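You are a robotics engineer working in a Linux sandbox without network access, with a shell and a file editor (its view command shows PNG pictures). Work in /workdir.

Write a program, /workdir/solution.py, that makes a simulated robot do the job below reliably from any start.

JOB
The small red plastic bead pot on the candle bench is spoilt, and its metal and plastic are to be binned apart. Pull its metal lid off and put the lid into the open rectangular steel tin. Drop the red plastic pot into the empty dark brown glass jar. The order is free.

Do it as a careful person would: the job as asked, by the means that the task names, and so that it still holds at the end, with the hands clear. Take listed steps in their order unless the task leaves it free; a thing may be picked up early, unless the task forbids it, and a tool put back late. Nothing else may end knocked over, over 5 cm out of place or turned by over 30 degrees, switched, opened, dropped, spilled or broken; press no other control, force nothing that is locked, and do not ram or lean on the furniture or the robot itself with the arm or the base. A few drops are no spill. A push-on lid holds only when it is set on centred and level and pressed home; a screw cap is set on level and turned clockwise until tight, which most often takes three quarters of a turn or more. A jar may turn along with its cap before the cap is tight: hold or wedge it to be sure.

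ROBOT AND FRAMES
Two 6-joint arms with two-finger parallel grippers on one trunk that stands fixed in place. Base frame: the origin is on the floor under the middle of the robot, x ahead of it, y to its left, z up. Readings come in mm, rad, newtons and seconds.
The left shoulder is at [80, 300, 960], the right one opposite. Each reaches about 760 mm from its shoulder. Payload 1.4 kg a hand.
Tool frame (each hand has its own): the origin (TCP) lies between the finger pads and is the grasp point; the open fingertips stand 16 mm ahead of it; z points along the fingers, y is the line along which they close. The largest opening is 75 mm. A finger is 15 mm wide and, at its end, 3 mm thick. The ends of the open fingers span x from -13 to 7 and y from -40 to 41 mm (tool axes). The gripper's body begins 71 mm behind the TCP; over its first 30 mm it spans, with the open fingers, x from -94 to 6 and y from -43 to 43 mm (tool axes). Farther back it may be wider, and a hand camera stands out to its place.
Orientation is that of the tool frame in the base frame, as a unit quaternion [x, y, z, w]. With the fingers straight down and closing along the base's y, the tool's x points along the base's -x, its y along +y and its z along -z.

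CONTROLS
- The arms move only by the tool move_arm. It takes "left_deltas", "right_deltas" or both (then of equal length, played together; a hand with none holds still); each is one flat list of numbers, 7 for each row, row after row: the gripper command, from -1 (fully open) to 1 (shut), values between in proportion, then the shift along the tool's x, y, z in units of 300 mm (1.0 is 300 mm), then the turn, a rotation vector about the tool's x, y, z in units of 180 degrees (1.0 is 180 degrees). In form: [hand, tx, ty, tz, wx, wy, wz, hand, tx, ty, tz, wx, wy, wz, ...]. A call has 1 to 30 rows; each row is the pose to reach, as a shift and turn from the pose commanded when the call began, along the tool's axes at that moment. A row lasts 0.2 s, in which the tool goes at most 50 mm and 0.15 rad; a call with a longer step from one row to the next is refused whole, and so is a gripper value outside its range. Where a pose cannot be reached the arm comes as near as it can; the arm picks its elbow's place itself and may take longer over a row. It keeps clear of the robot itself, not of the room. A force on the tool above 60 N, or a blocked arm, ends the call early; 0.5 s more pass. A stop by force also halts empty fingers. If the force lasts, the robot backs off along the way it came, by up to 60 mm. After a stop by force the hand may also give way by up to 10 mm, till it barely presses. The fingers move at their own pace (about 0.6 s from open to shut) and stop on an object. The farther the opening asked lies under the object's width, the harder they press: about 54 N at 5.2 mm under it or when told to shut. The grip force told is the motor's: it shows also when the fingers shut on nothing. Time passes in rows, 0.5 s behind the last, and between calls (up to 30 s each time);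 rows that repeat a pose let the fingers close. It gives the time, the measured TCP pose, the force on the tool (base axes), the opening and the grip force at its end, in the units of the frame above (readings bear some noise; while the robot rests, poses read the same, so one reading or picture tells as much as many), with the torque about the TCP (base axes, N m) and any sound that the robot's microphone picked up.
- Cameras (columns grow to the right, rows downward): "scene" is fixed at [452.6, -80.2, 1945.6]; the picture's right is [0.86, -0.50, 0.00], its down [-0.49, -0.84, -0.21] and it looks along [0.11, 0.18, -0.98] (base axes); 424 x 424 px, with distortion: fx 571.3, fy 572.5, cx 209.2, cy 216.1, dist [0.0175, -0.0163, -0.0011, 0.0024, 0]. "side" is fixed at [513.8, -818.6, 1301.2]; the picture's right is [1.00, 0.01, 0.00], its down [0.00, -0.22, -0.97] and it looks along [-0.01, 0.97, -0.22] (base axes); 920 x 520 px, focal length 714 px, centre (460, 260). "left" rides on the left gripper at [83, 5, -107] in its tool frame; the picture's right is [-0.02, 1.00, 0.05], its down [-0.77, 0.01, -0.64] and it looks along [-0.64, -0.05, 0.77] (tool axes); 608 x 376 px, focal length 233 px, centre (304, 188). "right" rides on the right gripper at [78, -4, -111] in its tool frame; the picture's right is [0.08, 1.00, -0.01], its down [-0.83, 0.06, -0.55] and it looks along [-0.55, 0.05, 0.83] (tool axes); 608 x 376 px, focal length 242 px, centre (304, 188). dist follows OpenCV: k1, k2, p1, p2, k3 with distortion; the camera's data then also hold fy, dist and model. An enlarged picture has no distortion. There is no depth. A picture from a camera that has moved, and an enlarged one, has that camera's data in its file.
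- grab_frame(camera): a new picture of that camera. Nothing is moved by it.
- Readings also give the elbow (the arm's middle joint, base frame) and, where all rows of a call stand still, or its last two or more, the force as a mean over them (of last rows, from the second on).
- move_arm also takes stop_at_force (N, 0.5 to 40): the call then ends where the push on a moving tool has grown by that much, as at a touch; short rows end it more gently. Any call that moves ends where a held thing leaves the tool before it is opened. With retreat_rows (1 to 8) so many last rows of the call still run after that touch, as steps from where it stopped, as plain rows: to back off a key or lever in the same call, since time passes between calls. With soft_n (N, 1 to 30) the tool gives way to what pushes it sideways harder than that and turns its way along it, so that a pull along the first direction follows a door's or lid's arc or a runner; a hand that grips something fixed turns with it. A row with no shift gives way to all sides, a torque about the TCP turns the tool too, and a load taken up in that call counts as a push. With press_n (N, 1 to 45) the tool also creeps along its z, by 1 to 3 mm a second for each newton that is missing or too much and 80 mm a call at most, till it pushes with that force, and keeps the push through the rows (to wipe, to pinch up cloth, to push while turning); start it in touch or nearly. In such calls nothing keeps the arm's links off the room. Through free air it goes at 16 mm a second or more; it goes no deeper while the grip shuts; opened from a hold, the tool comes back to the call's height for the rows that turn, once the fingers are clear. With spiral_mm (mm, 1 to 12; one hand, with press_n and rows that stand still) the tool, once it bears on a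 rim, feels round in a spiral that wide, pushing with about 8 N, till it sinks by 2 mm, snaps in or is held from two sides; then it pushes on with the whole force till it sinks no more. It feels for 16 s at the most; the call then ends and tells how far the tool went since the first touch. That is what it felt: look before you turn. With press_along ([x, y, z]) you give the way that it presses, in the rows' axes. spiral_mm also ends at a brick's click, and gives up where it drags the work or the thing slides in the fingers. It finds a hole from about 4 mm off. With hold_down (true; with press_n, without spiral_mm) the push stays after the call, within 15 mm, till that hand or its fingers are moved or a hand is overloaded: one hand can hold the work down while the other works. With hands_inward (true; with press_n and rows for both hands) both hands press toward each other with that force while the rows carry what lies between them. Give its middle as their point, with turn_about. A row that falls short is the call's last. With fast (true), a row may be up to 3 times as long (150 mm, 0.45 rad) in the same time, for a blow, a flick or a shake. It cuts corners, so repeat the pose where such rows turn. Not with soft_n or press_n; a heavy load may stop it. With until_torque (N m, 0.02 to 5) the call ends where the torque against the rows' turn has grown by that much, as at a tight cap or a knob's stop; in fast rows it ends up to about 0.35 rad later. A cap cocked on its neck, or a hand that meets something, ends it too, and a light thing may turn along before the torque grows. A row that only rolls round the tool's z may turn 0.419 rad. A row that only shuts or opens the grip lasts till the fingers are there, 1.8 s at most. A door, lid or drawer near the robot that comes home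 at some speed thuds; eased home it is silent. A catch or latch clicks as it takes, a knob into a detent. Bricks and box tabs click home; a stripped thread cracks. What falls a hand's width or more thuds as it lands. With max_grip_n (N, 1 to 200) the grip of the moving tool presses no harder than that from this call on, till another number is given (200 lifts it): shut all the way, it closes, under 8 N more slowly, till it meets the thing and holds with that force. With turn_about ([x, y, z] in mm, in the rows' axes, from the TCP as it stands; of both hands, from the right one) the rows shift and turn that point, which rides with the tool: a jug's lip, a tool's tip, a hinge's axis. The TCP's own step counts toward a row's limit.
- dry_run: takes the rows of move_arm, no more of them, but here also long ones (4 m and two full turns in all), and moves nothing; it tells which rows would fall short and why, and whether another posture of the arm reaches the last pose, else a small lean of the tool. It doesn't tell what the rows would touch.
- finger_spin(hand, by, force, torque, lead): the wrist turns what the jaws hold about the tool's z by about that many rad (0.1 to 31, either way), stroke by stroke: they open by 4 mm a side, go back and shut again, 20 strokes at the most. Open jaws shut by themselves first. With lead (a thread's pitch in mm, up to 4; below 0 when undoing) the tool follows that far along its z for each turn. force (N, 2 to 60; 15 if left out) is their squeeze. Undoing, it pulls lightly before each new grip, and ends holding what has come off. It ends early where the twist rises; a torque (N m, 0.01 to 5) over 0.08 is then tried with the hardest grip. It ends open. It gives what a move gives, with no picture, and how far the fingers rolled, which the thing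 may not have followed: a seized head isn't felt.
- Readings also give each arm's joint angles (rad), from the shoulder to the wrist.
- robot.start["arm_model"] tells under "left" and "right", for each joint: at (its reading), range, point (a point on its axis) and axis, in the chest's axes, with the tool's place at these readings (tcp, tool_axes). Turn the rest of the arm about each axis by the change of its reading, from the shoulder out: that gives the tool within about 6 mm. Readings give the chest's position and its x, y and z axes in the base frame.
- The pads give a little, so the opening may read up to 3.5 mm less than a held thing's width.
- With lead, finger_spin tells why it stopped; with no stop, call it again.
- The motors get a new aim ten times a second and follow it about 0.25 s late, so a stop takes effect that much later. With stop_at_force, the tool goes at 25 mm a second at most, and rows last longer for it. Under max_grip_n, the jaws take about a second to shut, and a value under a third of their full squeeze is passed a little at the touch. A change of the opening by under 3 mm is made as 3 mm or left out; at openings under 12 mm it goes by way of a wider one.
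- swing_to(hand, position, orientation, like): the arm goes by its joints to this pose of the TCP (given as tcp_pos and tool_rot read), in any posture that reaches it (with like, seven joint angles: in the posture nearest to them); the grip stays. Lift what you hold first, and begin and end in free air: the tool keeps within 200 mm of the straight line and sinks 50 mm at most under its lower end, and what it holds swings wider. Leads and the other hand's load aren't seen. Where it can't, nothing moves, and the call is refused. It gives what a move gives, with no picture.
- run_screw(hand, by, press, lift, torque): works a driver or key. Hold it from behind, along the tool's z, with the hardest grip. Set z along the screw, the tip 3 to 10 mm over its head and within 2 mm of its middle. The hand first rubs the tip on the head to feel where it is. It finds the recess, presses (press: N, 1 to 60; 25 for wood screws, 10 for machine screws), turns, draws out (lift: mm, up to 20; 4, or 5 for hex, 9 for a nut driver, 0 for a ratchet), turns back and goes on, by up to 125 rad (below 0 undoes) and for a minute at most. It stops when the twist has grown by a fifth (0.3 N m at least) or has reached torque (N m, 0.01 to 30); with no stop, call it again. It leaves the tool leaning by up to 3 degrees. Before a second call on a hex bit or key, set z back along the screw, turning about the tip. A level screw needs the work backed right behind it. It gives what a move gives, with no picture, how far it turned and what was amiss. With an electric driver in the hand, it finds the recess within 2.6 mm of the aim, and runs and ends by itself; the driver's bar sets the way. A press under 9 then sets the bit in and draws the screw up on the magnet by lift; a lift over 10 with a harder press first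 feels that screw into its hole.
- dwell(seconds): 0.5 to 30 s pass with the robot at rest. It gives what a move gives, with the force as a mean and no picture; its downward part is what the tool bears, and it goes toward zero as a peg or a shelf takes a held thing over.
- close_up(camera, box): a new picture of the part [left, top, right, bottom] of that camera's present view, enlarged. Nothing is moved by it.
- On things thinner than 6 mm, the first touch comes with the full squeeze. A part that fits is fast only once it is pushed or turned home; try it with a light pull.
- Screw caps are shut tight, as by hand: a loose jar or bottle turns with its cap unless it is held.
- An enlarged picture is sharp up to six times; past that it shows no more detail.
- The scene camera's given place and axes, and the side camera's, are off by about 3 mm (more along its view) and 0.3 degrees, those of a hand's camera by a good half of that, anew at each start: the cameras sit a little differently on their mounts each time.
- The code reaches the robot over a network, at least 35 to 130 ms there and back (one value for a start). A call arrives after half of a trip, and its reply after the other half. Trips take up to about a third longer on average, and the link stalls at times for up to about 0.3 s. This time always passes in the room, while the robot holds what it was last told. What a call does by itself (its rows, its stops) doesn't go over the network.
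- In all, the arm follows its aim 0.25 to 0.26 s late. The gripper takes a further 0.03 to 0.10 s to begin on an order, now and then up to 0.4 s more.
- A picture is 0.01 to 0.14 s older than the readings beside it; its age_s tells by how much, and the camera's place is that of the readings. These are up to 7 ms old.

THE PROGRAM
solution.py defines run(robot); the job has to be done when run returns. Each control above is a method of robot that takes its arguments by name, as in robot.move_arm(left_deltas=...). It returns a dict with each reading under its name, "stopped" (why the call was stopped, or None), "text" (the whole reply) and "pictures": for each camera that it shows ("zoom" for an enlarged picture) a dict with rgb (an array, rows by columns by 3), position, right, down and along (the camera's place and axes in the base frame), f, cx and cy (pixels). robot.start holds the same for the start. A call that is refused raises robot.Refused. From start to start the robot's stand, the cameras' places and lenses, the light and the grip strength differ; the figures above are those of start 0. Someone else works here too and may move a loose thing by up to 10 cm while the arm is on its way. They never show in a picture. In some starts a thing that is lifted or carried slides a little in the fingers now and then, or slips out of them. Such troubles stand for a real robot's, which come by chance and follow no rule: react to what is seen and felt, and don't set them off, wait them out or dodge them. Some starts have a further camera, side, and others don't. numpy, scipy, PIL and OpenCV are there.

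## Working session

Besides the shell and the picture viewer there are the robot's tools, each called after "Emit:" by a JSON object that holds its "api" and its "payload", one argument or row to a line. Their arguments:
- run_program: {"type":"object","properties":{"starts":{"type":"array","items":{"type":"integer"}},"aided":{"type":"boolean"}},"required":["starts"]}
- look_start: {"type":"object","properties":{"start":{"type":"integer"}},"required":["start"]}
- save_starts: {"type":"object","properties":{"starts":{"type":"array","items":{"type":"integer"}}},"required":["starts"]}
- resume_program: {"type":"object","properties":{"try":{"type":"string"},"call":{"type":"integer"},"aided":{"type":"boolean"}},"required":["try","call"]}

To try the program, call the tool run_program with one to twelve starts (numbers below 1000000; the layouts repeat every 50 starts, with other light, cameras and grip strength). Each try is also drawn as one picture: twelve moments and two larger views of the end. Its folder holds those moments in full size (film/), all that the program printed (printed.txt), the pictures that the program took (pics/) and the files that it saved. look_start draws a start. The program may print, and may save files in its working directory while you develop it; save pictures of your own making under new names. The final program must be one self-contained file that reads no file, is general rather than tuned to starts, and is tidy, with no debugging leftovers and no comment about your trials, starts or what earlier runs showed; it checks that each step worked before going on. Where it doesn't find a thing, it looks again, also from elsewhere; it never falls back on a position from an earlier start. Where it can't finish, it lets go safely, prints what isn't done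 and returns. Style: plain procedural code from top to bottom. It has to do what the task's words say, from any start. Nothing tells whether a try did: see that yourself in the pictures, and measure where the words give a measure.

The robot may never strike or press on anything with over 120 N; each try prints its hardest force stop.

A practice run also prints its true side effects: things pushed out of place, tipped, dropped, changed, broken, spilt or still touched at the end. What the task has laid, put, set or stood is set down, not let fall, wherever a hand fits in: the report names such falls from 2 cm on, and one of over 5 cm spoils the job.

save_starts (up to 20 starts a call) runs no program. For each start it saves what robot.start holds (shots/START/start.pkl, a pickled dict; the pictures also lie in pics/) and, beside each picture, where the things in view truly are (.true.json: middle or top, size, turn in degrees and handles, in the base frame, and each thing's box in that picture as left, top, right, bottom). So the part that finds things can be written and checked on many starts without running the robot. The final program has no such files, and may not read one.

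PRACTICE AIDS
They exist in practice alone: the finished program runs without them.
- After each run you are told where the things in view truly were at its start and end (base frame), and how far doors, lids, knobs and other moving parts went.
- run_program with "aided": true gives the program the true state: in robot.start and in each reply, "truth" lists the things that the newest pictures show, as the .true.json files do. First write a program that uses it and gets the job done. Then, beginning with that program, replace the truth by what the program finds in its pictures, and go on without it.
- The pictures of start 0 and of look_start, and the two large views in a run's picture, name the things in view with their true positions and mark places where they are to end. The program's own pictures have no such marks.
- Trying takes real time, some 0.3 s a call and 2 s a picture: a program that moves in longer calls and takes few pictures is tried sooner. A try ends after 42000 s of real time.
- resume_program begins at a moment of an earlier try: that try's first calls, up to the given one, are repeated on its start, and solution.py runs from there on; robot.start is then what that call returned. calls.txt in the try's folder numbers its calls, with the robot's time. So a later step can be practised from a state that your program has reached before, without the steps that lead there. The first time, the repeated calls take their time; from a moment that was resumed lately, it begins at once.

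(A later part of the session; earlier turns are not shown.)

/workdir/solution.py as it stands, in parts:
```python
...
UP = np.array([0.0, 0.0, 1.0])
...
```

```bash
cd /workdir && cat src/a_base.py src/d_hands.py
```

```text
"""Pull the metal lid off the red bead pot, put the lid into the steel tin and drop the pot into the glass jar.

Lengths are in mm. "True" poses are in the base frame as the scene camera gives it; each arm's
readings are tied to that frame by what its hand camera sees.
"""
import cv2
import numpy as np
from scipy import ndimage
from scipy.spatial.transform import Rotation

UP = np.array([0.0, 0.0, 1.0])
OPEN = 75.0
JOINTS = [0, 1, 3, 4, 5, 6]                      # the readings that belong to real joints
FRICTION = np.array([3, 11, 7, 4, 3, 3]) * 1e-3  # rad by which a moving joint is expected to trail its aim
STIFFNESS = np.array([80, 80, 80, 40, 10, 10])   # N m to the rad
SAG_LEVER = 300                                  # mm by which an arm's end sinks for each rad that it sags
LEAST_ELBOW = 0.55                               # rad, a little short of the stretched arm
ARM_DOUBT = np.diag(np.r_[np.radians([0.8, 2, 2, 2.5, 1.5, 2.5]), 5, 5, 6] ** 2)  # of an arm's errors, before any look

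POT_RADIUS, POT_HEIGHT = 21.7, 40.0
LID_RADIUS, LID_TOP_RADIUS, LID_HEIGHT = 22.7, 22.2, 10.0
JAR_HEIGHT, MOUTH_RADIUS = 77.0, 32.0
JAR_PROFILE = ([-77, -27, -23, -19, -16, -13, -11, -5, -3.5], [44, 44, 43.6, 42.5, 41, 38.5, 36, 36, 36])  # heights, radii
TIN_HALF, TIN_HEIGHT, TIN_CORNER = np.array([50.0, 40.0]), 50.0, 8.0

LID_IN_HAND = np.array([1.5, 0.0, 11.0])         # where the middles of the two parts are gripped, in tool axes
POT_IN_HAND = np.array([-9.5, 0.0, 8.5])
LID_TILT, POT_TILT = 35, 87                      # the hands' tilts at these grips
EDGE_ZONE = 76                                   # how far behind the bench's edge a level hand can take a thing
SHARED_REACH = (-240, -30)                       # the stretch of that edge, along y, where both grips can be made
GRIP_FORCE = 40
TWISTS = (0, 0, 25, -25, 0, 40, -40)             # degrees by which the hand is turned at each try to pick a part up
LOOKOUTS = [(0, -260, 215, 0), (-60, -260, 150, 0), (20, -120, 215, 15),   # see place(), then the heading
            (0, -390, 215, -8), (20, -380, 215, 35)]


# ---------------------------------------------------------------- geometry

def unit(v):
    return v / np.linalg.norm(v, axis=-1, keepdims=True)


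def level(heading):
    """The level direction with this heading (degrees)."""
    return np.array([np.cos(np.radians(heading)), np.sin(np.radians(heading)), 0.0])


def heading_of(v):
    return np.degrees(np.arctan2(v[1], v[0]))


def tool_axes(heading, tilt):
    """Fingers that close along a level line, raised by tilt degrees from straight down."""
    z = np.sin(np.radians(tilt)) * level(heading) - np.cos(np.radians(tilt)) * UP
    y = level(heading + 90)
    return np.column_stack([np.cross(y, z), y, z])


def turn_matrix(rotvec):
    return Rotation.from_rotvec(rotvec).as_matrix()


def turn_vector(matrix):
    return Rotation.from_matrix(matrix).as_rotvec()


def kalman(state, doubt, H, surprise, noise):
    """A state and its covariance after measurements with these standard errors."""
    gain = doubt @ H.T @ np.linalg.inv(H @ doubt @ H.T + np.diag(np.square(noise)))
    return state + gain @ surprise, doubt - gain @ H @ doubt


# ---------------------------------------------------------------- arms

def make_arm(robot, side):
    model = robot.start["arm_model"][side]
    chest = np.array(robot.start["chest position"])
    limits = np.array(model["range"])[JOINTS] + [0.04, -0.04]
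    limits[2, 0] = LEAST_ELBOW
    arm = {
        "robot": robot, "side": side, "limits": limits,
        "at": np.array(model["at"])[JOINTS],
        "axis": unit(np.array(model["axis"])[JOINTS]),
        "point": np.array(model["point"])[JOINTS] + chest,
        "tcp": np.array(model["tcp"]) + chest,
        "tool": turn_matrix(turn_vector(np.array(model["tool_axes"]).T)),
        "error": np.zeros(9),                    # six joint offsets and a shift of the whole arm
        "doubt": ARM_DOUBT,
        "drag": np.r_[np.zeros(6), FRICTION],    # by how much each joint trails through sag and through friction
        "drag doubt": np.diag(np.r_[0.6 * FRICTION, 0.2 * FRICTION] ** 2) + np.outer(*[np.r_[np.zeros(6), 0.35 * FRICTION]] * 2),
        "mount": np.zeros(3),                    # how far the camera sits off its stated place
        "width": OPEN,
    }
    read(arm, robot.start)
    arm["aim"] = arm["q"]
    return arm


def read(arm, reply):
    side = arm["side"]
    arm["q"] = np.array(reply[side + "_joint angles"])[JOINTS]
    arm["opening"] = reply[side + "_opening"]


def kinematics(arm, q):
    """Tool position, tool axes and Jacobian at these joint angles."""
    R, t = np.eye(3), np.zeros(3)
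    axes, points = [], []
    turns = turn_matrix(arm["axis"] * (q - arm["at"])[:, None])
    for axis, point, turn in zip(arm["axis"], arm["point"], turns):
        axes.append(R @ axis)
        points.append(R @ point + t)
        t = t + R @ (point - turn @ point)
        R = R @ turn
    p = R @ arm["tcp"] + t
    return p, R @ arm["tool"], np.vstack([np.cross(axes, p - np.array(points)).T, np.array(axes).T])


def true_pose(arm, q=None):
    p, R, _ = kinematics(arm, (arm["q"] if q is None else q) + arm["error"][:6])
    return p + arm["error"][6:], R


def solve(arm, p, R, q=None):
    """The joint readings that come nearest to a true pose, and by how many mm they miss it."""
    q = arm["at"] if q is None else q
    weight = np.array([1, 1, 1, 150, 150, 150])
    low, high = arm["limits"].T
    for _ in range(40):
        here, axes, J = kinematics(arm, q + arm["error"][:6])
        miss = weight * np.r_[p - here - arm["error"][6:], turn_vector(R @ axes.T)]
        J = weight[:, None] * J
        step = np.linalg.solve(J.T @ J + 30 * np.eye(6), J.T @ miss)
        J = J * ~((q <= low) & (step < 0) | (q >= high) & (step > 0))
        step = np.linalg.solve(J.T @ J + 30 * np.eye(6), J.T @ miss)
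        if abs(step).max() < 1e-4:
            break
        q = np.clip(q + step * min(1, 0.3 / abs(step).max()), low, high)
    return q, np.linalg.norm(miss)


def rows_for(arm, aims):
    p0, R0, _ = kinematics(arm, arm["aim"])
    rows = []
    for aim in aims:
        p, R, _ = kinematics(arm, aim)
        rows += [1 - 2 * arm["width"] / OPEN, *(R0.T @ (p - p0) / 300), *(turn_vector(R0.T @ R) / np.pi)]
    return [float(v) for v in rows]


def anchor(arm):
    """Command the pose that the arm is in, so that its aim is known again."""
    arm["aim"] = arm["q"]
    p, R, _ = kinematics(arm, arm["q"])
    try:
        read(arm, arm["robot"].swing_to(hand=arm["side"], position=p.tolist(), like=np.insert(arm["q"], 2, 0).tolist(),
                                        orientation=Rotation.from_matrix(R).as_quat().tolist()))
    except arm["robot"].Refused:
        pass


def play(parts, **options):
    """Play lists of joint aims, given as (arm, aims) pairs. True if all rows ran."""
    robot = parts[0][0]["robot"]
    deltas = {arm["side"] + "_deltas": rows_for(arm, aims) for arm, aims in parts}
    try:
        reply = robot.move_arm(**deltas, **options)
    except robot.Refused:
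        return False
    whole = not reply["stopped"] and "short by" not in reply["text"]
    for arm, aims in parts:
        read(arm, reply)
        arm["aim"] = aims[-1]
        if not whole:
            anchor(arm)
    return whole


def steps_to(arm, start, end):
    """Joint aims that lead from one to another in steps that a row allows."""
    (p0, R0, _), (p, R, _) = kinematics(arm, start), kinematics(arm, end)
    count = int(max(np.linalg.norm(p - p0) / 45, np.linalg.norm(turn_vector(R0.T @ R)) / 0.135)) + 1
    return [*np.linspace(start, end, count + 1)[1:]]


def follow(arm, path):
    """Run through joint angles, aiming beyond each by the joints' drag, and learn that drag. True if all ran."""
    sag, friction = arm["drag"].reshape(2, 6)
    last = turned_at = arm["q"]
    way, aims = np.zeros(6), [arm["aim"]]
    for q in path:
        new_way = np.where(abs(q - last) > 0.001, np.sign(q - last), way)
        turned_at = np.where(new_way != way, last, turned_at)
        aim = np.where(new_way != 0, q + sag + new_way * friction, aims[-1] + q - last)
        aims += steps_to(arm, aims[-1], np.clip(aim, *(arm["limits"] + [-0.03, 0.03]).T))
        last, way = q, new_way
    travel = min(np.linalg.norm(last - arm["q"]), 1) + 0.1
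    if not all(play([(arm, aims[first:first + 30])]) for first in range(1, len(aims), 30)):
        return False
    trail = arm["aim"] - arm["q"]
    slid = way * (arm["q"] - turned_at) > 0.004
    telling = slid | (abs(trail - sag) > friction)
    H = np.hstack([np.eye(6), np.diag(np.where(slid, way, np.sign(trail - sag)))])[telling]
    per_mm = np.linalg.inv(kinematics(arm, last)[2])[:, :3]
    doubt = arm["drag doubt"] + travel * np.diag(np.r_[0.2 * FRICTION, 0.15 * FRICTION] ** 2)
    doubt[:6, :6] += 0.3 * travel * per_mm @ per_mm.T
    noise = (0.001 + 0.25 * FRICTION)[telling]
    arm["drag"], arm["drag doubt"] = kalman(arm["drag"], doubt, H, trail[telling] - H @ arm["drag"], noise)
    return True


def move(arm, p, R=None, pace=25):
    """Ease the tool along a straight line to a true pose, at about pace mm a row. True if nothing stopped it."""
    p0, R0 = true_pose(arm)
    turn = np.zeros(3) if R is None else turn_vector(R @ R0.T)
    count = int(max(np.linalg.norm(p - p0) / pace, np.linalg.norm(turn) / 0.07)) + 2
    path = [arm["q"]]
    for share in (1 - np.cos(np.pi * np.arange(1, count + 1) / count)) / 2:
        path.append(solve(arm, p0 + share * (p - p0), turn_matrix(share * turn) @ R0, path[-1])[0])
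    return follow(arm, path[1:])


def settle(arm, p, R, within, pace=12):
    """Move to a true pose, then take out what friction leaves over with the light joints, from the elbow on."""
    if not move(arm, p, R, pace):
        return False
    for _ in range(8):
        miss = p - true_pose(arm)[0]
        if not within < np.linalg.norm(miss) < 20:
            break
        J = kinematics(arm, arm["q"])[2][:3] * [0, 0, 1, 1, 1, 0]
        step = np.linalg.solve(J.T @ J + np.diag([1, 1, 6000, 1000, 1000, 1]), J.T @ miss)
        if not follow(arm, [arm["q"] + step] * 2):
            return False
    return np.linalg.norm(p - true_pose(arm)[0]) < within + 4


def grip(arm, width, **options):
    arm["width"] = width
    play([(arm, [arm["aim"]] * 2)], **options)


# ---------------------------------------------------------------- what the hands see

def finger_shape():
    """The edges of the open fingers that a hand's camera sees, in tool axes."""
    z = np.linspace(10, -35, 16)
    outer = np.column_stack([8.1 - 0.07 * z, np.interp(-z, [-10, 16, 35], [39.9, 43.0, 49.4]), z])
    z = np.linspace(13, -23, 13)
    inner = np.column_stack([0.85 * z - 20.6, np.interp(-z, [-1, 26], [38.25, 39.6]), z])
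    curves = [curve * [1, side, 1] for curve in (outer, inner) for side in (-1, 1)]
    return np.vstack(curves), unit(np.vstack([np.gradient(curve, axis=0) for curve in curves]))


def find_mount(arm):
    """Measure, from the open fingers in its picture, how the hand's camera sits on its bracket."""
    view = arm["robot"].start["pictures"][arm["side"]]
    arm["camera"] = ((view["position"] - arm["tcp"]) @ arm["tool"],
                     np.array([view["right"], view["down"], view["along"]]) @ arm["tool"])
    lowest = ray(view, (view["cx"], 0)) @ arm["tool"]
    arm["blind"] = np.degrees(np.arctan2(-lowest[0], lowest[2]))    # how far above the fingers' line its view begins
    points, tangents = finger_shape()
    points, tangents = arm["tcp"] + points @ arm["tool"].T, tangents @ arm["tool"].T
    image = shades(view, 0.7)
    shifts = grid(*[np.arange(-6, 6.1, 1.0)] * 3)
    score = np.minimum(contrast(image, *outline(view, points + shifts[:, None], tangents)), 0.3).mean(axis=1)
    shift, share = fit_edges(view, image, lambda x: (points + x, tangents), shifts[score.argmax()], [3, 3, 3], [1, 0.6])
    if share > 0.5:
        arm["mount"] = -shift @ arm["tool"]


def axis_of(x):
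    """The axis of a round thing whose pose is its middle and its lean along x and y in percent."""
    return unit(np.array([x[3], x[4], 100.0]))


def pot_shape(view, x):
    """The outline of what is red of the pot, under its lid or seen from below."""
    middle, axis = x[:3], axis_of(x)
    away = view["position"] - middle
    above = away @ axis
    front = unit(away - above * axis)
    limb = np.arccos(min(POT_RADIUS / (away @ front), 0.9))
    arc, from_below = np.linspace(-0.93, 0.93, 22) * limb, above < -POT_HEIGHT / 2
    angles = np.r_[[-limb] * 14, [limb] * 14, arc + np.pi * from_below, arc][:, None]
    heights = np.r_[np.tile(np.linspace(-17, 15, 14), 2), [-POT_HEIGHT / 2] * 22, [POT_HEIGHT / 2] * 22][:, None]
    radii = np.r_[[POT_RADIUS] * 50, [LID_RADIUS if above > POT_HEIGHT / 2 else POT_RADIUS] * 22][:, None]
    out = np.cos(angles) * front + np.sin(angles) * np.cross(axis, front)
    around = np.cross(axis, out)
    tangents = np.vstack([[-axis] * 14, [axis] * 14, (-1 if from_below else 1) * around[28:50], -around[50:]])
    return middle + radii * out + heights * axis, tangents


def see_round(arm, guess, spread, shape, look, cap, below, reach, least_score, least_share):
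    """Find an upright round thing near a guess in the hand's camera. Gives its pose (see axis_of) or None."""
    view = hand_view(arm)
    image = look(view)
    sight = unit(guess - view["position"])
    across = unit(np.cross(sight, UP))
    steps = np.arange(-spread, spread + 1, max(2.0, spread / 28))
    shifts = grid(steps, steps, steps[::3]) @ np.array([across, np.cross(across, sight), sight])
    points, tangents = shape(view, np.r_[guess, 0, 0])
    score = edge_scores(view, image, points[::2] + shifts[:, None], tangents[::2], 1.5, cap).mean(axis=1)
    x = np.r_[guess + shifts[score.argmax()], 0, 0]
    x, _ = fit_edges(view, image, lambda x: shape(view, x), x, [30, 30, 30, 10, 10], [5, 3, 1.5, 1])
    close = enlarged(arm["robot"], arm["side"], view, x[:3] - below * UP, reach) if score.max() > least_score else None
    if close is None:
        return None
    close = corrected(arm, close)
    x, share = fit_edges(close, look(close), lambda x: shape(close, x), x, [30, 30, 30, 15, 15], [3, 1.5, 1, 0.6])
    return x if share > least_share else None


def see_pot(arm, guess, spread):
    return see_round(arm, guess, spread, pot_shape, redness, cap=0.2, below=0, reach=42, least_score=0.2, least_share=0.45)


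def see_load(arm):
    """Measure how far the pot has slid down in a hand that took it level. True if it was seen."""
    view = hand_view(arm)
    p, R = true_pose(arm)
    axis = R @ tool_axes(0, arm["load tilt"])[2]
    loads = POT_IN_HAND + grid(np.arange(-12, 40, 1.5), [0], np.arange(-6, 18, 1.5))
    outlines = [pot_shape(view, np.r_[p + R @ load, 100 * axis[:2] / axis[2]]) for load in loads]
    score = edge_scores(view, redness(view), *np.swapaxes(outlines, 0, 1), 1, 0.1).mean(axis=1)
    if score.max() < 0.25:
        return False
    camera = (view["position"] - p) @ R
    sight = loads[score.argmax()] - camera
    arm["load"] = (camera + sight * (arm["load"][2] - camera[2]) / sight[2]) * [1, 0, 1]
    return True


def jar_shape(view, x):
    """The outline of the jar, whose pose is the middle of its mouth and its lean."""
    mouth, axis = x[:3], axis_of(x)
    away = view["position"] - mouth
    above = away @ axis
    front = unit(away - above * axis)
    heights = np.tile(np.r_[np.linspace(-60, -27, 12), np.linspace(-24, -13, 8), -4.5, -4], 2)
    radii = np.interp(heights, *JAR_PROFILE)
    slopes = np.interp(heights + 0.5, *JAR_PROFILE) - np.interp(heights - 0.5, *JAR_PROFILE)
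    sides = np.repeat([-1, 1], len(heights) // 2)
    limbs = sides * np.arccos(np.clip((radii + slopes * (above - heights)) / (away @ front), -1, 1))
    angles = np.r_[limbs, np.linspace(-1.1, 1.1, 20) + np.pi * (above > 0)][:, None]
    out = np.cos(angles) * front + np.sin(angles) * np.cross(axis, front)
    tangents = np.vstack([sides[:, None] * (axis + slopes[:, None] * out[:-20]), np.sign(above) * np.cross(axis, out[-20:])])
    return mouth + np.r_[radii, [33.5] * 20][:, None] * out + np.r_[heights, [0] * 20][:, None] * axis, tangents


def see_jar(arm, guess, spread, share=0.5):
    """Find the jar's mouth near a guess in the hand's camera. Gives its pose or None."""
    return see_round(arm, guess, spread, jar_shape, darkness, cap=0.4, below=28, reach=62, least_score=0.65, least_share=share)


def watch(arm, point):
    """The fine pattern that a resting hand's camera sees round a point, as a unit vector."""
    view = corrected(arm, arm["robot"].start["pictures"][arm["side"]])
    close = enlarged(arm["robot"], arm["side"], view, point, 36) or picture(arm["robot"], arm["side"])
    return unit(np.clip(shades(close, 3) - shades(close, 12), -0.08, 0.08).ravel())


def tin_shape(view, x):
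    """The tin's rim and its two outermost corners; its pose is the rim's middle, its lean and its heading."""
    axis = axis_of(x)
    across = unit(np.cross(axis, level(x[5])))
    frame = np.array([np.cross(across, axis), across, axis])
    a, b = TIN_HALF - [1.0, 1.8]
    spots = np.linspace(-0.82, 0.82, 14)
    points = [[a * s, b * t, 0] for t in (-1, 1) for s in spots] + [[a * t, b * s, 0] for t in (-1, 1) for s in spots]
    arcs = np.array([level(quarter + step) for quarter in range(0, 360, 90) for step in (20, 45, 70)])
    points += [*(np.sign(arcs) * np.r_[TIN_HALF - TIN_CORNER, 0] + (TIN_CORNER - 1.6) * arcs)]
    camera = frame @ (view["position"] - x[:3])
    corners = grid([-1, 1], [-1, 1], [0]) * np.r_[TIN_HALF - TIN_CORNER, 0]
    sights = unit((corners - camera) * [1, 1, 0])
    for side in (-1, 1):
        outermost = np.argmax(side * sights @ np.cross(camera, UP))
        limb = corners[outermost] + side * (TIN_CORNER - 0.5) * np.cross(UP, sights[outermost])
        points += [limb - depth * UP for depth in np.linspace(5, 44, 8)]
    tangents = np.vstack([np.repeat(np.eye(3)[:2], 28, axis=0), np.cross(UP, arcs), [UP] * 16])
    return x[:3] + np.array(points) @ frame, tangents @ frame


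def best_fit(view, shape, places, headings, blur, apart):
    """Of a thing's outlines at these places and headings, refine the likeliest. Gives the best pose and its score."""
    image, sharp = shades(view), shades(view, 0.7) - shades(view, 2.5)
    middle = places.mean(axis=0)
    poses, scores = [], []
    for heading in headings:
        points, tangents = shape(view, np.r_[middle, 0, 0, heading])
        scores.append(edge_scores(view, image, points[::2] - middle + places[:, None], tangents[::2], blur, 0.2, True).mean(axis=1))
        poses.append(np.hstack([places, np.tile([0, 0, heading], (len(places), 1))]))
    poses, fits = np.vstack(poses)[np.argsort(-np.hstack(scores))], []
    while len(poses) and len(fits) < 14:
        x, _ = fit_edges(view, sharp, lambda x: shape(view, x), poses[0], [20, 20, 8, 2, 2, 10], [4, 2.5, 1.5, 1, 0.7])
        fits.append((x, np.max([edge_scores(view, sharp, shape(view, x)[0] + slack, shape(view, x)[1], 0.5, 0.1, True)
                                for slack in 0.5 * np.vstack([np.eye(3), -np.eye(3)])], axis=0).mean()))
        poses = poses[np.linalg.norm(poses - poses[0], axis=1) > apart]
    return max(fits, key=lambda fit: fit[1])


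def close_fit(arm, view, shape, top, below, headings):
    """Fit a thing whose top was roughly seen there in a close-up of the hand's camera. Gives its pose and a score."""
    close = enlarged(arm["robot"], arm["side"], view, top - below * UP, 62)
    if close is None:
        return None, 0
    close = corrected(arm, close)
    steps = np.arange(-12, 13, 2.0)
    places = top + grid(steps, steps, 2 * steps[::3]) @ np.array([view["right"], view["down"], unit(top - view["position"])])
    return best_fit(close, shape, places, headings, 0.6 * scale(close, top), 6)


def see_tin(arm, near, spread):
    """Find the tin in the hand's camera, with its rim within spread of a place. Gives its pose or None."""
    view = hand_view(arm)
    foot = np.r_[view["position"][:2], near[2]]
    bearings = np.array([level(heading) for heading in heading_of(view["along"]) + np.arange(-48, 48, 0.7)])
    places = (foot + np.geomspace(110, 520, 80)[:, None, None] * bearings).reshape(-1, 3)
    places = np.vstack([near, places[np.linalg.norm(places - near, axis=1) < spread]])
    x, _ = best_fit(view, tin_shape, places, range(-90, 90, 8), 1.2, 20)
    x, score = close_fit(arm, view, tin_shape, x[:3], 18, x[5] + grid([0, 90], [-6, -3, 0, 3, 6]).sum(axis=1))
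    return x if score > 0.72 else None


def lid_shape(view, x):
    """The near edges of the lid lying flat, whose pose begins with the middle of its top."""
    out = np.array([level(heading_of(view["position"] - x[:3]) + turn) for turn in np.linspace(-100, 100, 40)])
    foot = out[4:-4:2]
    points = x[:3] + np.vstack([LID_TOP_RADIUS * out, LID_RADIUS * foot - LID_HEIGHT * UP])
    return points, np.cross(UP, np.vstack([out, foot]))


def see_lid(arm, near, spread):
    """Find the loose lid in the hand's camera by its pale label and its edges. Gives its middle or None."""
    view = hand_view(arm)
    labels = blobs(view, -darkness(view), near[2] + LID_HEIGHT / 2, 11, 21)
    for label in labels[np.linalg.norm(labels - near, axis=1) < spread][:3]:
        x, score = close_fit(arm, view, lid_shape, label, 0, [0])
        if score > 0.62:
            inside, around = (np.median(sample(darkness(view), project(view, ring(x[:3], r)[0]))) for r in (6, 30))
            if around - inside > 0.3:
                return x[:3] - LID_HEIGHT / 2 * UP
    return None


def see_red_patch(view, bench):
    """The middle of the pot, however it lies on the bench, from its red patch in any picture; or None."""
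    red = cv2.morphologyEx((redness(view) > 0.1).astype(np.uint8), cv2.MORPH_OPEN, np.ones((3, 3)))
    _, _, boxes, centres = cv2.connectedComponentsWithStats(red)
    for area, centre in zip(boxes[1:, cv2.CC_STAT_AREA], centres[1:]):
        sight = ray(view, centre + 0.5)
        middle = view["position"] + sight * (bench["height"] + POT_RADIUS - view["position"][2]) / min(sight[2], -0.01)
        size = area * (sight @ view["along"]) / scale(view, middle) ** 2
        off_jar = np.linalg.norm((middle - bench["jar"])[:2]) > 55 and middle[1] < bench["jar"][1] + 200
        if 1000 < size < 3400 and 0 < inset(bench, middle) < 340 and off_jar:
            return middle
    return None


def learn(arm, seen, middle, lean_doubt=0.006):
    """Correct the arm's errors so that a thing seen with this pose stands upright at middle."""
    p, _, J = kinematics(arm, arm["q"] + arm["error"][:6])
    lever, axis = seen[:3] - p - arm["error"][6:], axis_of(seen)
    H = np.block([[J[:3] + np.cross(J[3:].T, lever).T, np.eye(3)],
                  [np.cross(J[3:].T, axis).T[:2], np.zeros((2, 3))]])
    doubt = arm["doubt"] + np.diag(np.r_[[0.002] * 6, 1, 1, 1] ** 2)
    noise = [0.5, 0.5, 0.4, lean_doubt, lean_doubt]
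    arm["error"], arm["doubt"] = kalman(arm["error"], doubt, H, np.r_[middle - seen[:3], -axis[:2]], noise)
```

```bash
cd /workdir && ls runs | tail -20 && sed -n 75,100p runs/029_start30242/calls.txt | cut -c1-220; cat dev/mk.sh; cat dev/log.sh; ls dev
```

```text
027_start41
027_start7
027_start8
028_start12
028_start20732
028_start33
029_start30140
029_start30242
029_start30343
029_start30444
029_start30546
029_start30648
029_start30749
029_start30800
029_start30901
029_start31003
029_start31105
029_start31232
030_start30242
031_start30242
75 68.6 s close_up
76 68.7 s grab_frame
77 68.7 s close_up
78 68.8 s close_up
79 72.0 s move_arm
80 72.0 s grab_frame
81 72.8 s close_up
82 74.9 s move_arm
83 75.0 s grab_frame
84 75.8 s close_up
85 78.3 s move_arm
86 79.5 s move_arm
87 80.6 s move_arm
88 81.6 s move_arm
89 83.8 s move_arm
90 85.3 s move_arm
91 85.4 s grab_frame
92 86.1 s close_up
93 89.0 s move_arm
94 89.0 s grab_frame
95 91.6 s close_up
96 93.8 s move_arm
97 93.8 s grab_frame
98 96.0 s close_up
99 99.0 s move_arm
100 99.0 s grab_frame
cd /workdir; cat src/*.py dev/shim.py > solution.py; python -m pyflakes solution.py 2>/dev/null; python -c "import ast;ast.parse(open('solution.py').read())"
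# usage: log.sh run from to
sed -e 's/ F \[[^]]*\]//; s/-> True at/~/; s/-> None//; s/\.0 / /g; s/\. / /g; s/\.\]/]/g; s/\[ /[/g; s/ \]/]/g; s/ right/ R/; s/ left/ L/; s/\/r-*0//g' /workdir/runs/$1/out.txt | grep -v ' learn ' | sed -E 's/([0-9]{2,})\.[0-9] /\1 /g; s/([0-9]{2,})\.[0-9]\]/\1]/g' | awk -v a=${2:-0} -v b=${3:-9999} '{if($1 ~ /^[0-9]+$/) n=$1; if(n>=a && n<=b) print}'
cal.pkl
e1.py
e2.py
e3.py
e4.py
e5.py
e6.py
e7.py
g1.py
geo.py
geo2.py
h.pkl
h1.py
h2.py
h3.py
h4.py
h5.py
h6.py
inject.py
lib.py
lib0.py
lidcollect.py
log.sh
mk.sh
mki.py
mont.py
pv.py
shim.py
src_v1
src_v2
src_v3
src_v4
src_v5
summ.py
t1.py
t10.py
t11.py
t12.py
t13.py
t14.py
t15.py
t16.py
t17.py
t2.py
t3.py
t4.py
t5.py
t6.py
t7.py
t8.py
t9.py
tinres.pkl
tinset.pkl
tinset.py
vis0.py
```

```bash
cd /workdir && cat src/b_pic.py src/c_scene.py
```

```text
# ---------------------------------------------------------------- pictures

def project(view, points):
    d = np.asarray(points) - view["position"]
    depth = np.maximum(d @ view["along"], 1)
    x, y = d @ view["right"] / depth, d @ view["down"] / depth
    if view.get("dist") is not None:
        k1, k2, p1, p2, k3 = view["dist"]
        r = x * x + y * y
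        gain = 1 + r * (k1 + r * (k2 + r * k3))
        x, y = x * gain + 2 * p1 * x * y + p2 * (r + 2 * x * x), y * gain + 2 * p2 * x * y + p1 * (r + 2 * y * y)
    return np.stack([view["cx"] + view["f"] * x, view["cy"] + view.get("fy", view["f"]) * y], axis=-1)


def ray(view, pixel):
    x, y = (pixel[0] - view["cx"]) / view["f"], (pixel[1] - view["cy"]) / view["f"]
    return unit(view["along"] + x * view["right"] + y * view["down"])


def in_line(view, point, height):
    """The place at this height that a camera sees in line with a point."""
    return point + (view["position"] - point) * (height - point[2]) / (view["position"][2] - point[2])


def scale(view, point):
    """Pixels to the mm at a point."""
    return view["f"] / max((point - view["position"]) @ view["along"], 30)


def sample(image, pixels):
    """An image's values (with a last axis for its channels) at any array of pixel places."""
    count = pixels.size // 2
    where = np.resize((pixels - 0.5).astype(np.float32), (count // 512 + 1, 512, 2))
    values = cv2.remap(image, where, None, cv2.INTER_LINEAR, borderMode=cv2.BORDER_REPLICATE).reshape(where.size // 2, -1)
    return values[:count].reshape(*pixels.shape[:-1], values.shape[1])


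def in_view(view, pixels):
    return ((pixels > 2) & (pixels < np.array(view["rgb"].shape[1::-1]) - 2)).all(axis=-1)


def picture(robot, camera):
    return robot.grab_frame(camera=camera)["pictures"][camera]


def enlarged(robot, camera, view, point, reach):
    """A close-up of what lies within reach of a point, or None if the camera doesn't look there."""
    size = np.array(view["rgb"].shape[1::-1])
    middle = project(view, point)
    if not in_view(view, middle):
        return None
    half = min(max(reach * scale(view, point), size[1] / 12), size[1] / 2) * size / size[1]
    middle = np.clip(middle, half, size - half)
    box = [int(round(v)) for v in np.r_[middle - half, middle + half]]
    return robot.close_up(camera=camera, box=box)["pictures"]["zoom"]


def corrected(arm, view):
    """A hand camera's picture with the camera where it truly is, as far as that is known."""
    p, R = true_pose(arm)
    offset, axes = arm["camera"]
    return dict(view, position=p + R @ (offset + arm["mount"]), right=R @ axes[0], down=R @ axes[1], along=R @ axes[2])


def hand_view(arm):
    return corrected(arm, picture(arm["robot"], arm["side"]))


def shades(view, blur=0.8):
    return np.log(cv2.GaussianBlur(view["rgb"].astype(np.float32), (0, 0), blur) + 20)


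def detail(view):
    return shades(view) - shades(view, 4)


def darkness(view):
    return -shades(view).mean(axis=2)


def redness(view):
    r, g, b = cv2.split(cv2.GaussianBlur(view["rgb"].astype(np.float32), (0, 0), 0.8))
    return (r - g - np.maximum(g - b, 0)) / np.maximum(r + g + b + 20, 170)


def contrast(image, pixels, normals):
    """Edge strength: for one channel the fall along the normals, for colours any change."""
    change = sample(image, pixels - normals) - sample(image, pixels + normals)
    return change[..., 0] if image.ndim == 2 else np.linalg.norm(change, axis=-1)


def outline(view, points, tangents):
    """Where a curve lies in the picture, with its normals."""
    pixels = project(view, points)
    along = unit(project(view, points + 0.05 * tangents) - pixels)
    return pixels, along[..., ::-1] * [-1, 1]


def edge_scores(view, image, points, tangents, blur, cap, strict=False):
    """How well each point of a curve, or of many curves, lies on an edge that is blurred by so many pixels.

    With strict, edges that cross the curve don't count.
    """
    pixels, normals = outline(view, points, tangents)
    image = cv2.GaussianBlur(image, (0, 0), blur)
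    strength = contrast(image, pixels, 2 * blur * normals)
    if strict:
        strength = np.maximum(strength - 2 * contrast(image, pixels, 2 * blur * normals[..., ::-1] * [-1, 1]), 0)
    return np.minimum(strength / cap, 1) * in_view(view, pixels)


def fit_edges(view, image, shape, guess, doubt, widths):
    """Fit shape(x) -> (points, tangents) to an image's edges, searching ever more narrowly (mm).

    Gives x and the share of the outline that lies on an edge.
    """
    x = np.array(guess, float)
    prior = 1 / np.square(np.array(doubt, float))
    k = scale(view, shape(x)[0].mean(axis=0))
    for width in widths:
        pixels, normals = outline(view, *shape(x))
        steps = np.linspace(-1, 1, 2 * int(3 * width * k) + 7)
        tried = pixels[:, None] + (width * k + 1) * steps[:, None] * normals[:, None]
        strength = np.maximum(contrast(image, tried, normals[:, None]), 0) * in_view(view, tried)
        best = np.arange(len(pixels)), np.argmax(strength * np.exp(-0.5 * steps ** 2), axis=1)
        trust = np.minimum(strength[best] / (np.median(strength[best]) + 1e-3), 1)
        for _ in range(3):
            pixels = project(view, shape(x)[0])
            gap = ((tried[best] - pixels) * normals).sum(axis=1) / k
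            J = np.array([((project(view, shape(x + d)[0]) - pixels) * normals).sum(axis=1) / k / 0.05
                          for d in 0.05 * np.eye(len(x))]).T
            w = trust / (1 + (gap / max(0.3, width / 3)) ** 2) ** 2
            x += np.linalg.solve(J.T @ (w[:, None] * J) + np.diag(prior), J.T @ (w * gap) + prior * (guess - x))
    return x, np.mean((abs(gap) < 0.5) & (trust > 0.3))


def grid(*axes):
    return np.stack(np.meshgrid(*axes, indexing="ij"), axis=-1).reshape(-1, len(axes))


# ---------------------------------------------------------------- what the scene camera sees

def ring(middle, radius, count=48):
    """Points and tangents of a level circle."""
    out = np.array([level(heading) for heading in np.arange(count) * 360 / count + 3])
    return middle + radius * out, np.cross(UP, out)


def blobs(view, image, height, inner, outer):
    """Places at a height, best first, where a disc is higher in an image than a ring round it."""
    places = grid(np.arange(360, 900, 3.0), np.arange(-540, 540, 3.0), [height]).reshape(180, 360, 3)
    pixels = project(view, places)
    plan = cv2.GaussianBlur(sample(image, pixels), (0, 0), 0.6)
    size = 2 * round(inner / 3) + 1
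    disc = cv2.getStructuringElement(cv2.MORPH_ELLIPSE, (size, size))
    around = [np.roll(plan, np.round(step[:2] / 3).astype(int), (0, 1)) for step in ring(0, outer, 16)[0]]
    score = (cv2.filter2D(plan, -1, disc / disc.sum()) - np.percentile(around, 80, axis=0)) * in_view(view, pixels)
    peaks = (score == ndimage.maximum_filter(score, 15)) & (score > 0.03)
    return places[peaks][np.argsort(-score[peaks])]


def see_ring(robot, guess, radius, spread, look, least, height_doubt=0.01, wall=0):
    """Find a level circle near a guess in a close-up of the scene, and the foot of a wall under it, if it has one.

    Gives its middle or None.
    """
    view = enlarged(robot, "scene", robot.start["pictures"]["scene"], guess, radius + spread + 8)
    if view is None:
        return None
    image = look(view)
    steps = np.arange(-spread, spread + 0.1, 0.8)
    places = guess + grid(steps, steps, [0])
    points, tangents = ring(0, radius, 96)
    foot = (points @ level(heading_of(view["position"] - guess)) > 0.3 * radius) & (wall > 0)
    points, tangents = np.vstack([points, points[foot] - wall * UP]), np.vstack([tangents, tangents[foot]])
    score = edge_scores(view, image, points[::2] + places[:, None], tangents[::2], 0.6, 0.1).mean(axis=1)
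    middle, share = fit_edges(view, image, lambda x: (x + points, tangents), places[score.argmax()],
                              [50, 50, height_doubt], [1.5, 1, 0.8, 0.6])
    return middle if score.max() > 0.33 and (score.max() + share) / 2 > least else None


def find_jar(robot, height, height_doubt=0.01):
    """The middle of the jar's dark mouth, which lies at about this height, or None."""
    view = picture(robot, "scene")
    for guess in blobs(view, darkness(view), height, 28, 62)[:3]:
        mouth = see_ring(robot, guess, MOUTH_RADIUS, 20, darkness, 0.55, height_doubt)
        if mouth is not None:
            return mouth
    return None


def pot_in_jar(robot, bench):
    """Whether red shows in the jar's mouth."""
    mouth = find_jar(robot, bench["height"] + JAR_HEIGHT)
    mouth = bench["jar"] if mouth is None else mouth
    view = enlarged(robot, "scene", robot.start["pictures"]["scene"], mouth, 50)
    inside = np.vstack([ring(mouth, radius, 2 * radius)[0] for radius in range(3, 28, 3)])
    return view is not None and np.percentile(sample(redness(view), project(view, inside)), 88) > 0.085


def find_lid(robot, bench, height, height_doubt=0.01):
    """The middle of the lid's top, which lies at about this height, or None."""
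    view = picture(robot, "scene")
    guesses = blobs(view, -darkness(view), height, 11, 21)
    off_jar = np.linalg.norm((guesses - bench["jar"])[:, :2], axis=1) > 55
    grey = sample(redness(view), project(view, guesses))[:, 0] < 0.12
    for guess in guesses[off_jar & grey & (inset(bench, guesses) > 5) & (guesses[:, 1] < 150)][:6]:
        top = see_ring(robot, guess, LID_TOP_RADIUS, 20, detail, 0.6, height_doubt, LID_HEIGHT)
        if top is not None:
            return top
    return None


def inset(bench, places):
    """How far places lie behind the bench's front edge."""
    return places @ level(bench["heading"]) - bench["edge"]


def place(bench, behind, y, above):
    """The place at about this y that lies so far behind the bench's edge and above its top."""
    p = np.array([bench["edge"], y, bench["height"] + above])
    return p + (behind - inset(bench, p)) * level(bench["heading"])


def find_edge(robot, height):
    """The heading across the front edge of a top of this height, and how far off that edge is; or None."""
    view = picture(robot, "scene")
    image = detail(view)
    edges, headings = np.arange(620, 340, -1.5), np.arange(-20, 20.1, 0.5)
    score = []
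    for heading in headings:
        along = level(heading + 90)
        points = height * UP + edges[:, None, None] * level(heading) + np.linspace(-220, 220, 60)[:, None] * along
        score.append(edge_scores(view, image, points, along, 0.5, 0.2).mean(axis=1))
    best = np.max(score, axis=1).argmax()
    lines = score[best]
    return {"heading": headings[best], "edge": edges[np.argmax(lines > 0.8 * lines.max())]} if lines.max() > 0.25 else None


def find_bench(robot, lid_needed):
    """The bench's front edge, its rough height, which the seen sizes of jar and lid give, and the jar's place; or None."""
    mouth = find_jar(robot, robot.start["chest position"][2], 100)
    bench = None if mouth is None else find_edge(robot, mouth[2] - JAR_HEIGHT)
    if bench is None:
        return None
    bench["jar"], bench["height"] = mouth, mouth[2] - JAR_HEIGHT
    top = find_lid(robot, bench, bench["height"] + POT_HEIGHT + LID_HEIGHT, 100)
    if top is None:
        return None if lid_needed else bench
    bench["height"] = (bench["height"] + top[2] - POT_HEIGHT - LID_HEIGHT) / 2
    bench.update(find_edge(robot, bench["height"]) or {})
    return bench
```

```bash
cd /workdir && cat runs/031_start30242/printed.txt | head -30; ls runs/031_start30242; cat dev/shim.py; cat runs/031_start30242/solution.py 2>/dev/null | tail -30
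```

```text
start [ 627.8 -321.   929. ] 44.3 30.3 [-12.3, 0.8, -2.0] [([639.0, -325.0, 929.0], 0), ([637.0, -323.0, 921.0], 1)]
51 [ 628.4 -321.6  929.5] 44.3 0.0 [-4.4, -0.5, 2.6] [([640.0, -325.0, 929.0], 0), ([637.0, -324.0, 921.0], 1)]
56 [ 628.6 -321.5  929.4] 44.5 0.0 [2.0, 2.0, 6.2] [([640.0, -325.0, 929.0], 0), ([638.0, -324.0, 921.0], 1)]
0 [ 628.5 -321.6  929.3] 44.3 33.0 [3.9, 0.3, 4.5] [([640.0, -325.0, 929.0], 0), ([637.0, -324.0, 921.0], 1)]
calls.txt
film
film.png
pics
printed.txt
solution.py
# ---- dev shim
import pickle as _pk, sys as _sys, traceback as _tb, contextlib as _cl, time as _tm
np.set_printoptions(precision=1,suppress=True,linewidth=170)
TRACE=['measure_height']+['move','settle','anchor','grip','learn','see_pot','see_jar','close_fit','see_load','see_ring','find_mount','see_lid','see_red_patch','pick_pose','drop_pot','set_down','fetch_pot']
STEPS=['find_bench','face_pot','find_tin','grip_lid','grip_pot','pull','face_jar','face_tin','put_lid','pick_up','find_loose_lid','pot_in_jar']
TRACE+=STEPS
def _side(robot,P):
    if 'side' in robot.start['pictures']: enlarged(robot,'side',robot.start['pictures']['side'],P,90)
DEV={'steps':[],'T':{},'n':0,'t':0,'pics':[],'fits':[]}
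class _Wrap:
    def __init__(s,r): s._r=r; s.start=r.start; s.Refused=r.Refused; _upd(r.start)
    def __getattr__(s,n):
        f=getattr(s._r,n)
        def g(**k):
            try: r=f(**k)
            except s._r.Refused as e: print('   !! refused',n,e);DEV['steps'].append('refused!');raise
            DEV['n']+=1;_upd(r);DEV['last']=r
            if 't' in r: DEV['t']=r['t'];DEV['r']=r
            for c,p in r['pictures'].items(): DEV['pics'].append((DEV['n'],k.get('camera'),c,_sys._getframe(2).f_code.co_name,{a:b for a,b in p.items() if a!='rgb'},dict(DEV['T'])))
            if n=='move_arm':
                for l in r['text'].split('\n'):
                    if not l.startswith(('t:','left_','right_','chest','truth')) and 'joints allow' not in l: print('   !!',DEV['n'],l[:300]);DEV['steps']+=[] if 'heard' in l else [l[:40]+'!']
            return r
        return g
def _upd(r):
    t=r.get('truth') or []
    if isinstance(t,dict): t=t['things']
    for x in t: DEV['T'][x['name']]=x
def tr(n): return np.array(DEV['T'][{'pot':'pot of beads','lid':'bead pot lid','jar':'empty candle jar','tin':'wax mould','wax':'wax block'}[n]]['centre'])-DEV.get('off',0)
def _fmt(v):
    if isinstance(v,dict): return v.get('side','{}')
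    if isinstance(v,np.ndarray):
        if v.shape==(3,3): return 'h%.0f/t%.0f/r%.0f'%(np.degrees(np.arctan2(-v[0,1],v[1,1])),np.degrees(np.arctan2(-v[2,0],-v[2,2])),np.degrees(np.arcsin(v[2,1])))
        return ' '.join(str(v).split()) if v.size<12 else 'arr'
    if isinstance(v,(tuple,list)): return '('+', '.join(_fmt(a) for a in v[:8])+')'
    if isinstance(v,(float,np.floating)): return '%.2f'%v
    if callable(v) or isinstance(v,_Wrap): return '.'
    return str(v)
def _trace(name):
    f=globals()[name]
    def g(*a,**k):
        if name=='grip' and a[1]>40 and DEV['T']:
            _side(a[0]['robot'],true_pose(a[0])[0]);print('   pot-jar',tr('pot')-tr('jar'),'lid-tin',tr('lid')-tr('tin') if 'wax mould' in DEV['T'] else '')
        r=f(*a,**k);x=''
        if name in('move','grip','settle'):
            p,R=true_pose(a[0]);x='at %s %s open %s'%(_fmt(p-(a[1] if name!='grip' else 0)),_fmt(R),a[0]['opening'])
        if name=='grip' and DEV['T']: x+=' pot %s lid %s'%(_fmt((tr('pot')-p)@R),_fmt((tr('lid')-p)@R));_side(a[0]['robot'],p)
        if name=='see_ring': x=str(DEV.get('ring')).replace('np.float64','')
        if name in('see_pot','see_jar'): x=_fmt(DEV.get('round'))
        if name=='pot_in_jar': x=_fmt(DEV.get('red'))
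        if name=='find_bench' and r: x=' '.join(k+' '+_fmt(v) for k,v in r.items())
        if name=='face_pot' and r is not None and DEV['T'] and DEV.get('noff',0)<2: DEV['noff']=DEV.get('noff',0)+1;DEV['off']=DEV.get('off',0)+tr('pot')-r;x+=' off '+_fmt(DEV['off'])
        if name in STEPS: DEV['steps'].append(name+('' if r is not None and r is not False and r is not np.False_ else '!'))
        if name=='see_load': x=_fmt(a[0]['load'])
        if name=='learn': x=_fmt(np.r_[np.degrees(a[0]['error'][:6]),a[0]['error'][6:]])
        if name=='find_mount': x=_fmt(a[0]['mount'])
        print('%d t%.0f'%(DEV['n'],DEV['t']),name,*[_fmt(v) for v in a],'->',_fmt(r),x)
        return r
    globals()[name]=g
_fe=fit_edges
def fit_edges(view,image,shape,*a,**k):
    r=_fe(view,image,shape,*a,**k)
    im=np.ascontiguousarray(view['rgb'][...,::-1]).copy()
    for u in np.clip(np.nan_to_num(project(view,shape(r[0])[0])),-99,9999): cv2.circle(im,(int(u[0]),int(u[1])),1,(0,255,0),-1)
    cv2.putText(im,'%.2f'%r[1],(3,im.shape[0]-6),0,.7,(0,255,255),2)
    if DEV.get('save',True): cv2.imwrite('fit_%03d_%s.jpg'%(DEV['n'],_sys._getframe(1).f_code.co_name),im)
    DEV['im']=im
    return r
_co=corrected
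def corrected(arm,view):
    v=_co(arm,view);DEV.setdefault('views',{})[DEV['n']]={a:b for a,b in v.items() if a!='rgb'};return v
_fo=follow
def follow(arm,path):
    d=dict(side=arm['side'],q0=arm['q'],aim0=arm['aim'],path=np.array(path),drag=arm['drag'],n0=DEV['n'])
    r=_fo(arm,path);d.update(q=arm['q'],aim=arm['aim'],n=DEV['n'],by=_sys._getframe(1).f_code.co_name);DEV.setdefault('log',[]).append(d);return r
_run=run
def run(robot):
    for n in TRACE:
        if n in globals(): _trace(n)
    with open('out.txt','w') as fo,_cl.redirect_stdout(fo):
        try: _run(_Wrap(robot))
        except Exception: _tb.print_exc(file=fo)
    _pk.dump(DEV['pics'],open('pics.pkl','wb'));_pk.dump(DEV.get('log'),open('log.pkl','wb'));_pk.dump(DEV.get('views'),open('views.pkl','wb'))
    print(*[s for s in DEV['steps'] if s[-1]=='!' or s.startswith('pick')],*[l[:90] for l in open('out.txt') if l.startswith(('Not','Trace','Done'))])
    bench["tin"] = find_tin(right, bench)
    for _ in range(6):
        if take_apart(left, right, bench):
            break
        if see_red_patch(picture(robot, "scene"), bench) is not None and find_loose_lid(right, bench) is not None:
            break
    else:
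        park(right, bench)
        print("Not done: the lid is not off the pot, and neither is binned.")
        return

    pot_binned = bin_pot(left, right, bench)
    lid_binned = bin_lid(right, bench)
    pot_binned = pot_binned or bin_pot(left, right, bench)
    park(right, bench)
    if not pot_binned:
        print("Not done: the pot was not seen in the jar.")
    if not lid_binned:
        print("Not done: the lid is not known to be in the tin.")
    if pot_binned and lid_binned:
        print("Done: the lid is in the tin and the pot is in the jar.")

def run(robot):
    np.set_printoptions(precision=1,suppress=True)
    def say(n,r):
        T={t['name']:t for t in robot.grab_frame(camera='scene').get('truth',[])+robot.grab_frame(camera='right').get('truth',[])}
        print(n,np.array(r['right_tcp_pos']),r['right_opening'],r['right_grasp_force'],r['right_ft_force'],[(T[k]['centre'],T[k]['tilt']) for k in('wax mould','bead pot lid') if k in T])
    say('start',robot.start)
    for w in(51,56,0):
        say(w,robot.move_arm(right_deltas=[1-2*w/75,0,0,0,0,0,0]*2))
```

```bash
cd /workdir && cat src/*.py > solution.py && cat >> solution.py <<'EOF'

def run(robot):
    np.set_printoptions(precision=1,suppress=True)
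    def say(n,r):
        T={t['name']:t for t in robot.grab_frame(camera='scene').get('truth',[])+robot.grab_frame(camera='right').get('truth',[])}
        print(n,np.array(r['right_tcp_pos']),r['right_opening'],r['right_grasp_force'],r['right_ft_force'],[(T[k]['centre'],T[k]['tilt']) for k in('wax mould','bead pot lid') if k in T])
    say('start',robot.start)
    r=robot.move_arm(right_deltas=[1,0,0,0,0,0,0]*2,max_grip_n=200);say('hard',r)
    up=Rotation.from_quat(r['right_tool_rot']).as_matrix().T@UP/300
    for i in range(5):
        say('up',robot.move_arm(right_deltas=[float(v) for k in range(1,5) for v in [1,*(up*3*k),0,0,0]]))
EOF
```

```text
(no output)
```

Emit:
{"api": "resume_program", "payload": {
  "try": "029_start30242",
  "call": 88,
  "aided": true
}}

```text
start 30242: the program ran to its end; ended at 89 s after 20 calls; force stops 0; side effects: bead jar/cap is still touched; picture: runs/032_start30242/film.png
truly, at the start (base frame, mm): pot of beads middle [510.0, -192.0, 924.0], turned -11.0 degrees; empty candle jar middle [711.0, -35.0, 943.0], turned -17.0 degrees; bead pot lid middle [510.0, -192.0, 949.0], turned -11.0 degrees; wax mould middle [641.0, -322.0, 929.0], turned -22.0 degrees; wax block middle [569.0, 73.0, 926.0], turned -134.0 degrees; grimy ring middle [639.0, -455.0, 907.0], turned 7.0 degrees; wax blocks drawer middle [641.0, -151.0, 688.0], slid to 0.0 (shut 0.0, open 400.0); wicks drawer middle [675.0, 384.0, 688.0], slid to 0.0 (shut 0.0, open 400.0); wax melter tap middle [747.0, 346.0, 1088.0], turned to 0.0 degrees (shut 0.0, open 90.0); wax melter temperature dial middle [795.0, 312.0, 994.0], turned to 0.0 degrees (shut 0.0, open 180.0); ultrasonic cleaner start key middle [746.0, -567.0, 936.0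], slid to -0.0 (shut 0.0, open 2.0)
truly, at the end (base frame, mm): pot of beads middle [515.0, -182.0, 924.0], turned -8.0 degrees; empty candle jar middle [711.0, -35.0, 943.0], turned -17.0 degrees; bead pot lid middle [638.0, -324.0, 954.0], turned -86.0 degrees; wax mould middle [640.0, -325.0, 929.0], turned -21.0 degrees; grimy ring middle [639.0, -455.0, 907.0], turned 7.0 degrees; ultrasonic cleaner start key middle [746.0, -567.0, 936.0], slid to -0.0 (shut 0.0, open 2.0); ultrasonic cleaner middle [829.0, -532.0, 940.0], turned -94.0 degrees; cleaning pot middle [842.0, -533.0, 993.0], turned -4.0 degrees; wax block middle [569.0, 73.0, 926.0], turned -134.0 degrees; wax melter tap middle [747.0, 346.0, 1088.0], turned to 0.0 degrees (shut 0.0, open 90.0); wax blocks drawer middle [641.0, -151.0, 688.0], slid to 0.0 (shut 0.0, open 400.0); wax melter temperature dial middle [795.0, 312.0, 994.0], turned to 0.0 degrees (shut 0.0, open 180.0); wicks drawer middle [675.0, 384.0, 688.0], slid to 0.0 (shut 0.0, open 400.0); ultrasonic cleaner cord middle [995.0, -537.0, 929.0]; wax melter middle [838.0, 369.0, 1039.0], turned -94.0 degrees
truly, parts that move: wax blocks drawer slides from 0 (shut) to 400 (open) mm: 0 at the start, 0 to 0 on the way, 0 at the end; wicks drawer slides from 0 (shut) to 400 (open) mm: 0 at the start, 0 to 0 on the way, 0 at the end; wax melter tap turns from 0 (shut) to 90 (open) degrees: 0 at the start, 0 to 0 on the way, 0 at the end; wax melter temperature dial turns from 0 (shut) to 180 (open) degrees: 0 at the start, 0 to 0 on the way, 0 at the end; ultrasonic cleaner start key slides from 0 (shut) to 2 (open) mm: -0 at the start, -0 to -0 on the way, -0 at the end
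start [ 627.8 -321.   929. ] 44.3 30.3 [-12.3, 0.8, -2.0] [([639.0, -325.0, 929.0], 0), ([637.0, -323.0, 921.0], 1)]
hard [ 627.8 -321.2  929.3] 44.3 53.5 [-7.7, -0.1, -0.5] [([639.0, -325.0, 929.0], 0), ([637.0, -323.0, 921.0], 1)]
up [ 625.5 -321.2  931.2] 44.3 53.9 [-5.3, 0.9, -1.6] [([640.0, -325.0, 929.0], 0), ([637.0, -324.0, 920.0], 3)]
up [ 624.5 -321.4  941.7] 44.3 54.2 [-2.6, -0.1, -0.8] [([640.0, -325.0, 929.0], 0), ([640.0, -324.0, 929.0], 3)]
up [ 624.5 -322.   943.5] 44.3 54.0 [-4.1, 0.1, -0.7] [([640.0, -325.0, 929.0], 0), ([640.0, -325.0, 931.0], 3)]
up [ 624.  -322.2  943.9] 44.3 54.0 [-1.0, 0.9, 0.5] [([640.0, -325.0, 929.0], 0), ([639.0, -325.0, 939.0], 3)]
up [ 622.6 -322.2  956.1] 44.3 54.2 [-2.5, 1.0, 0.2] [([640.0, -325.0, 929.0], 0), ([638.0, -324.0, 954.0], 2)]
```

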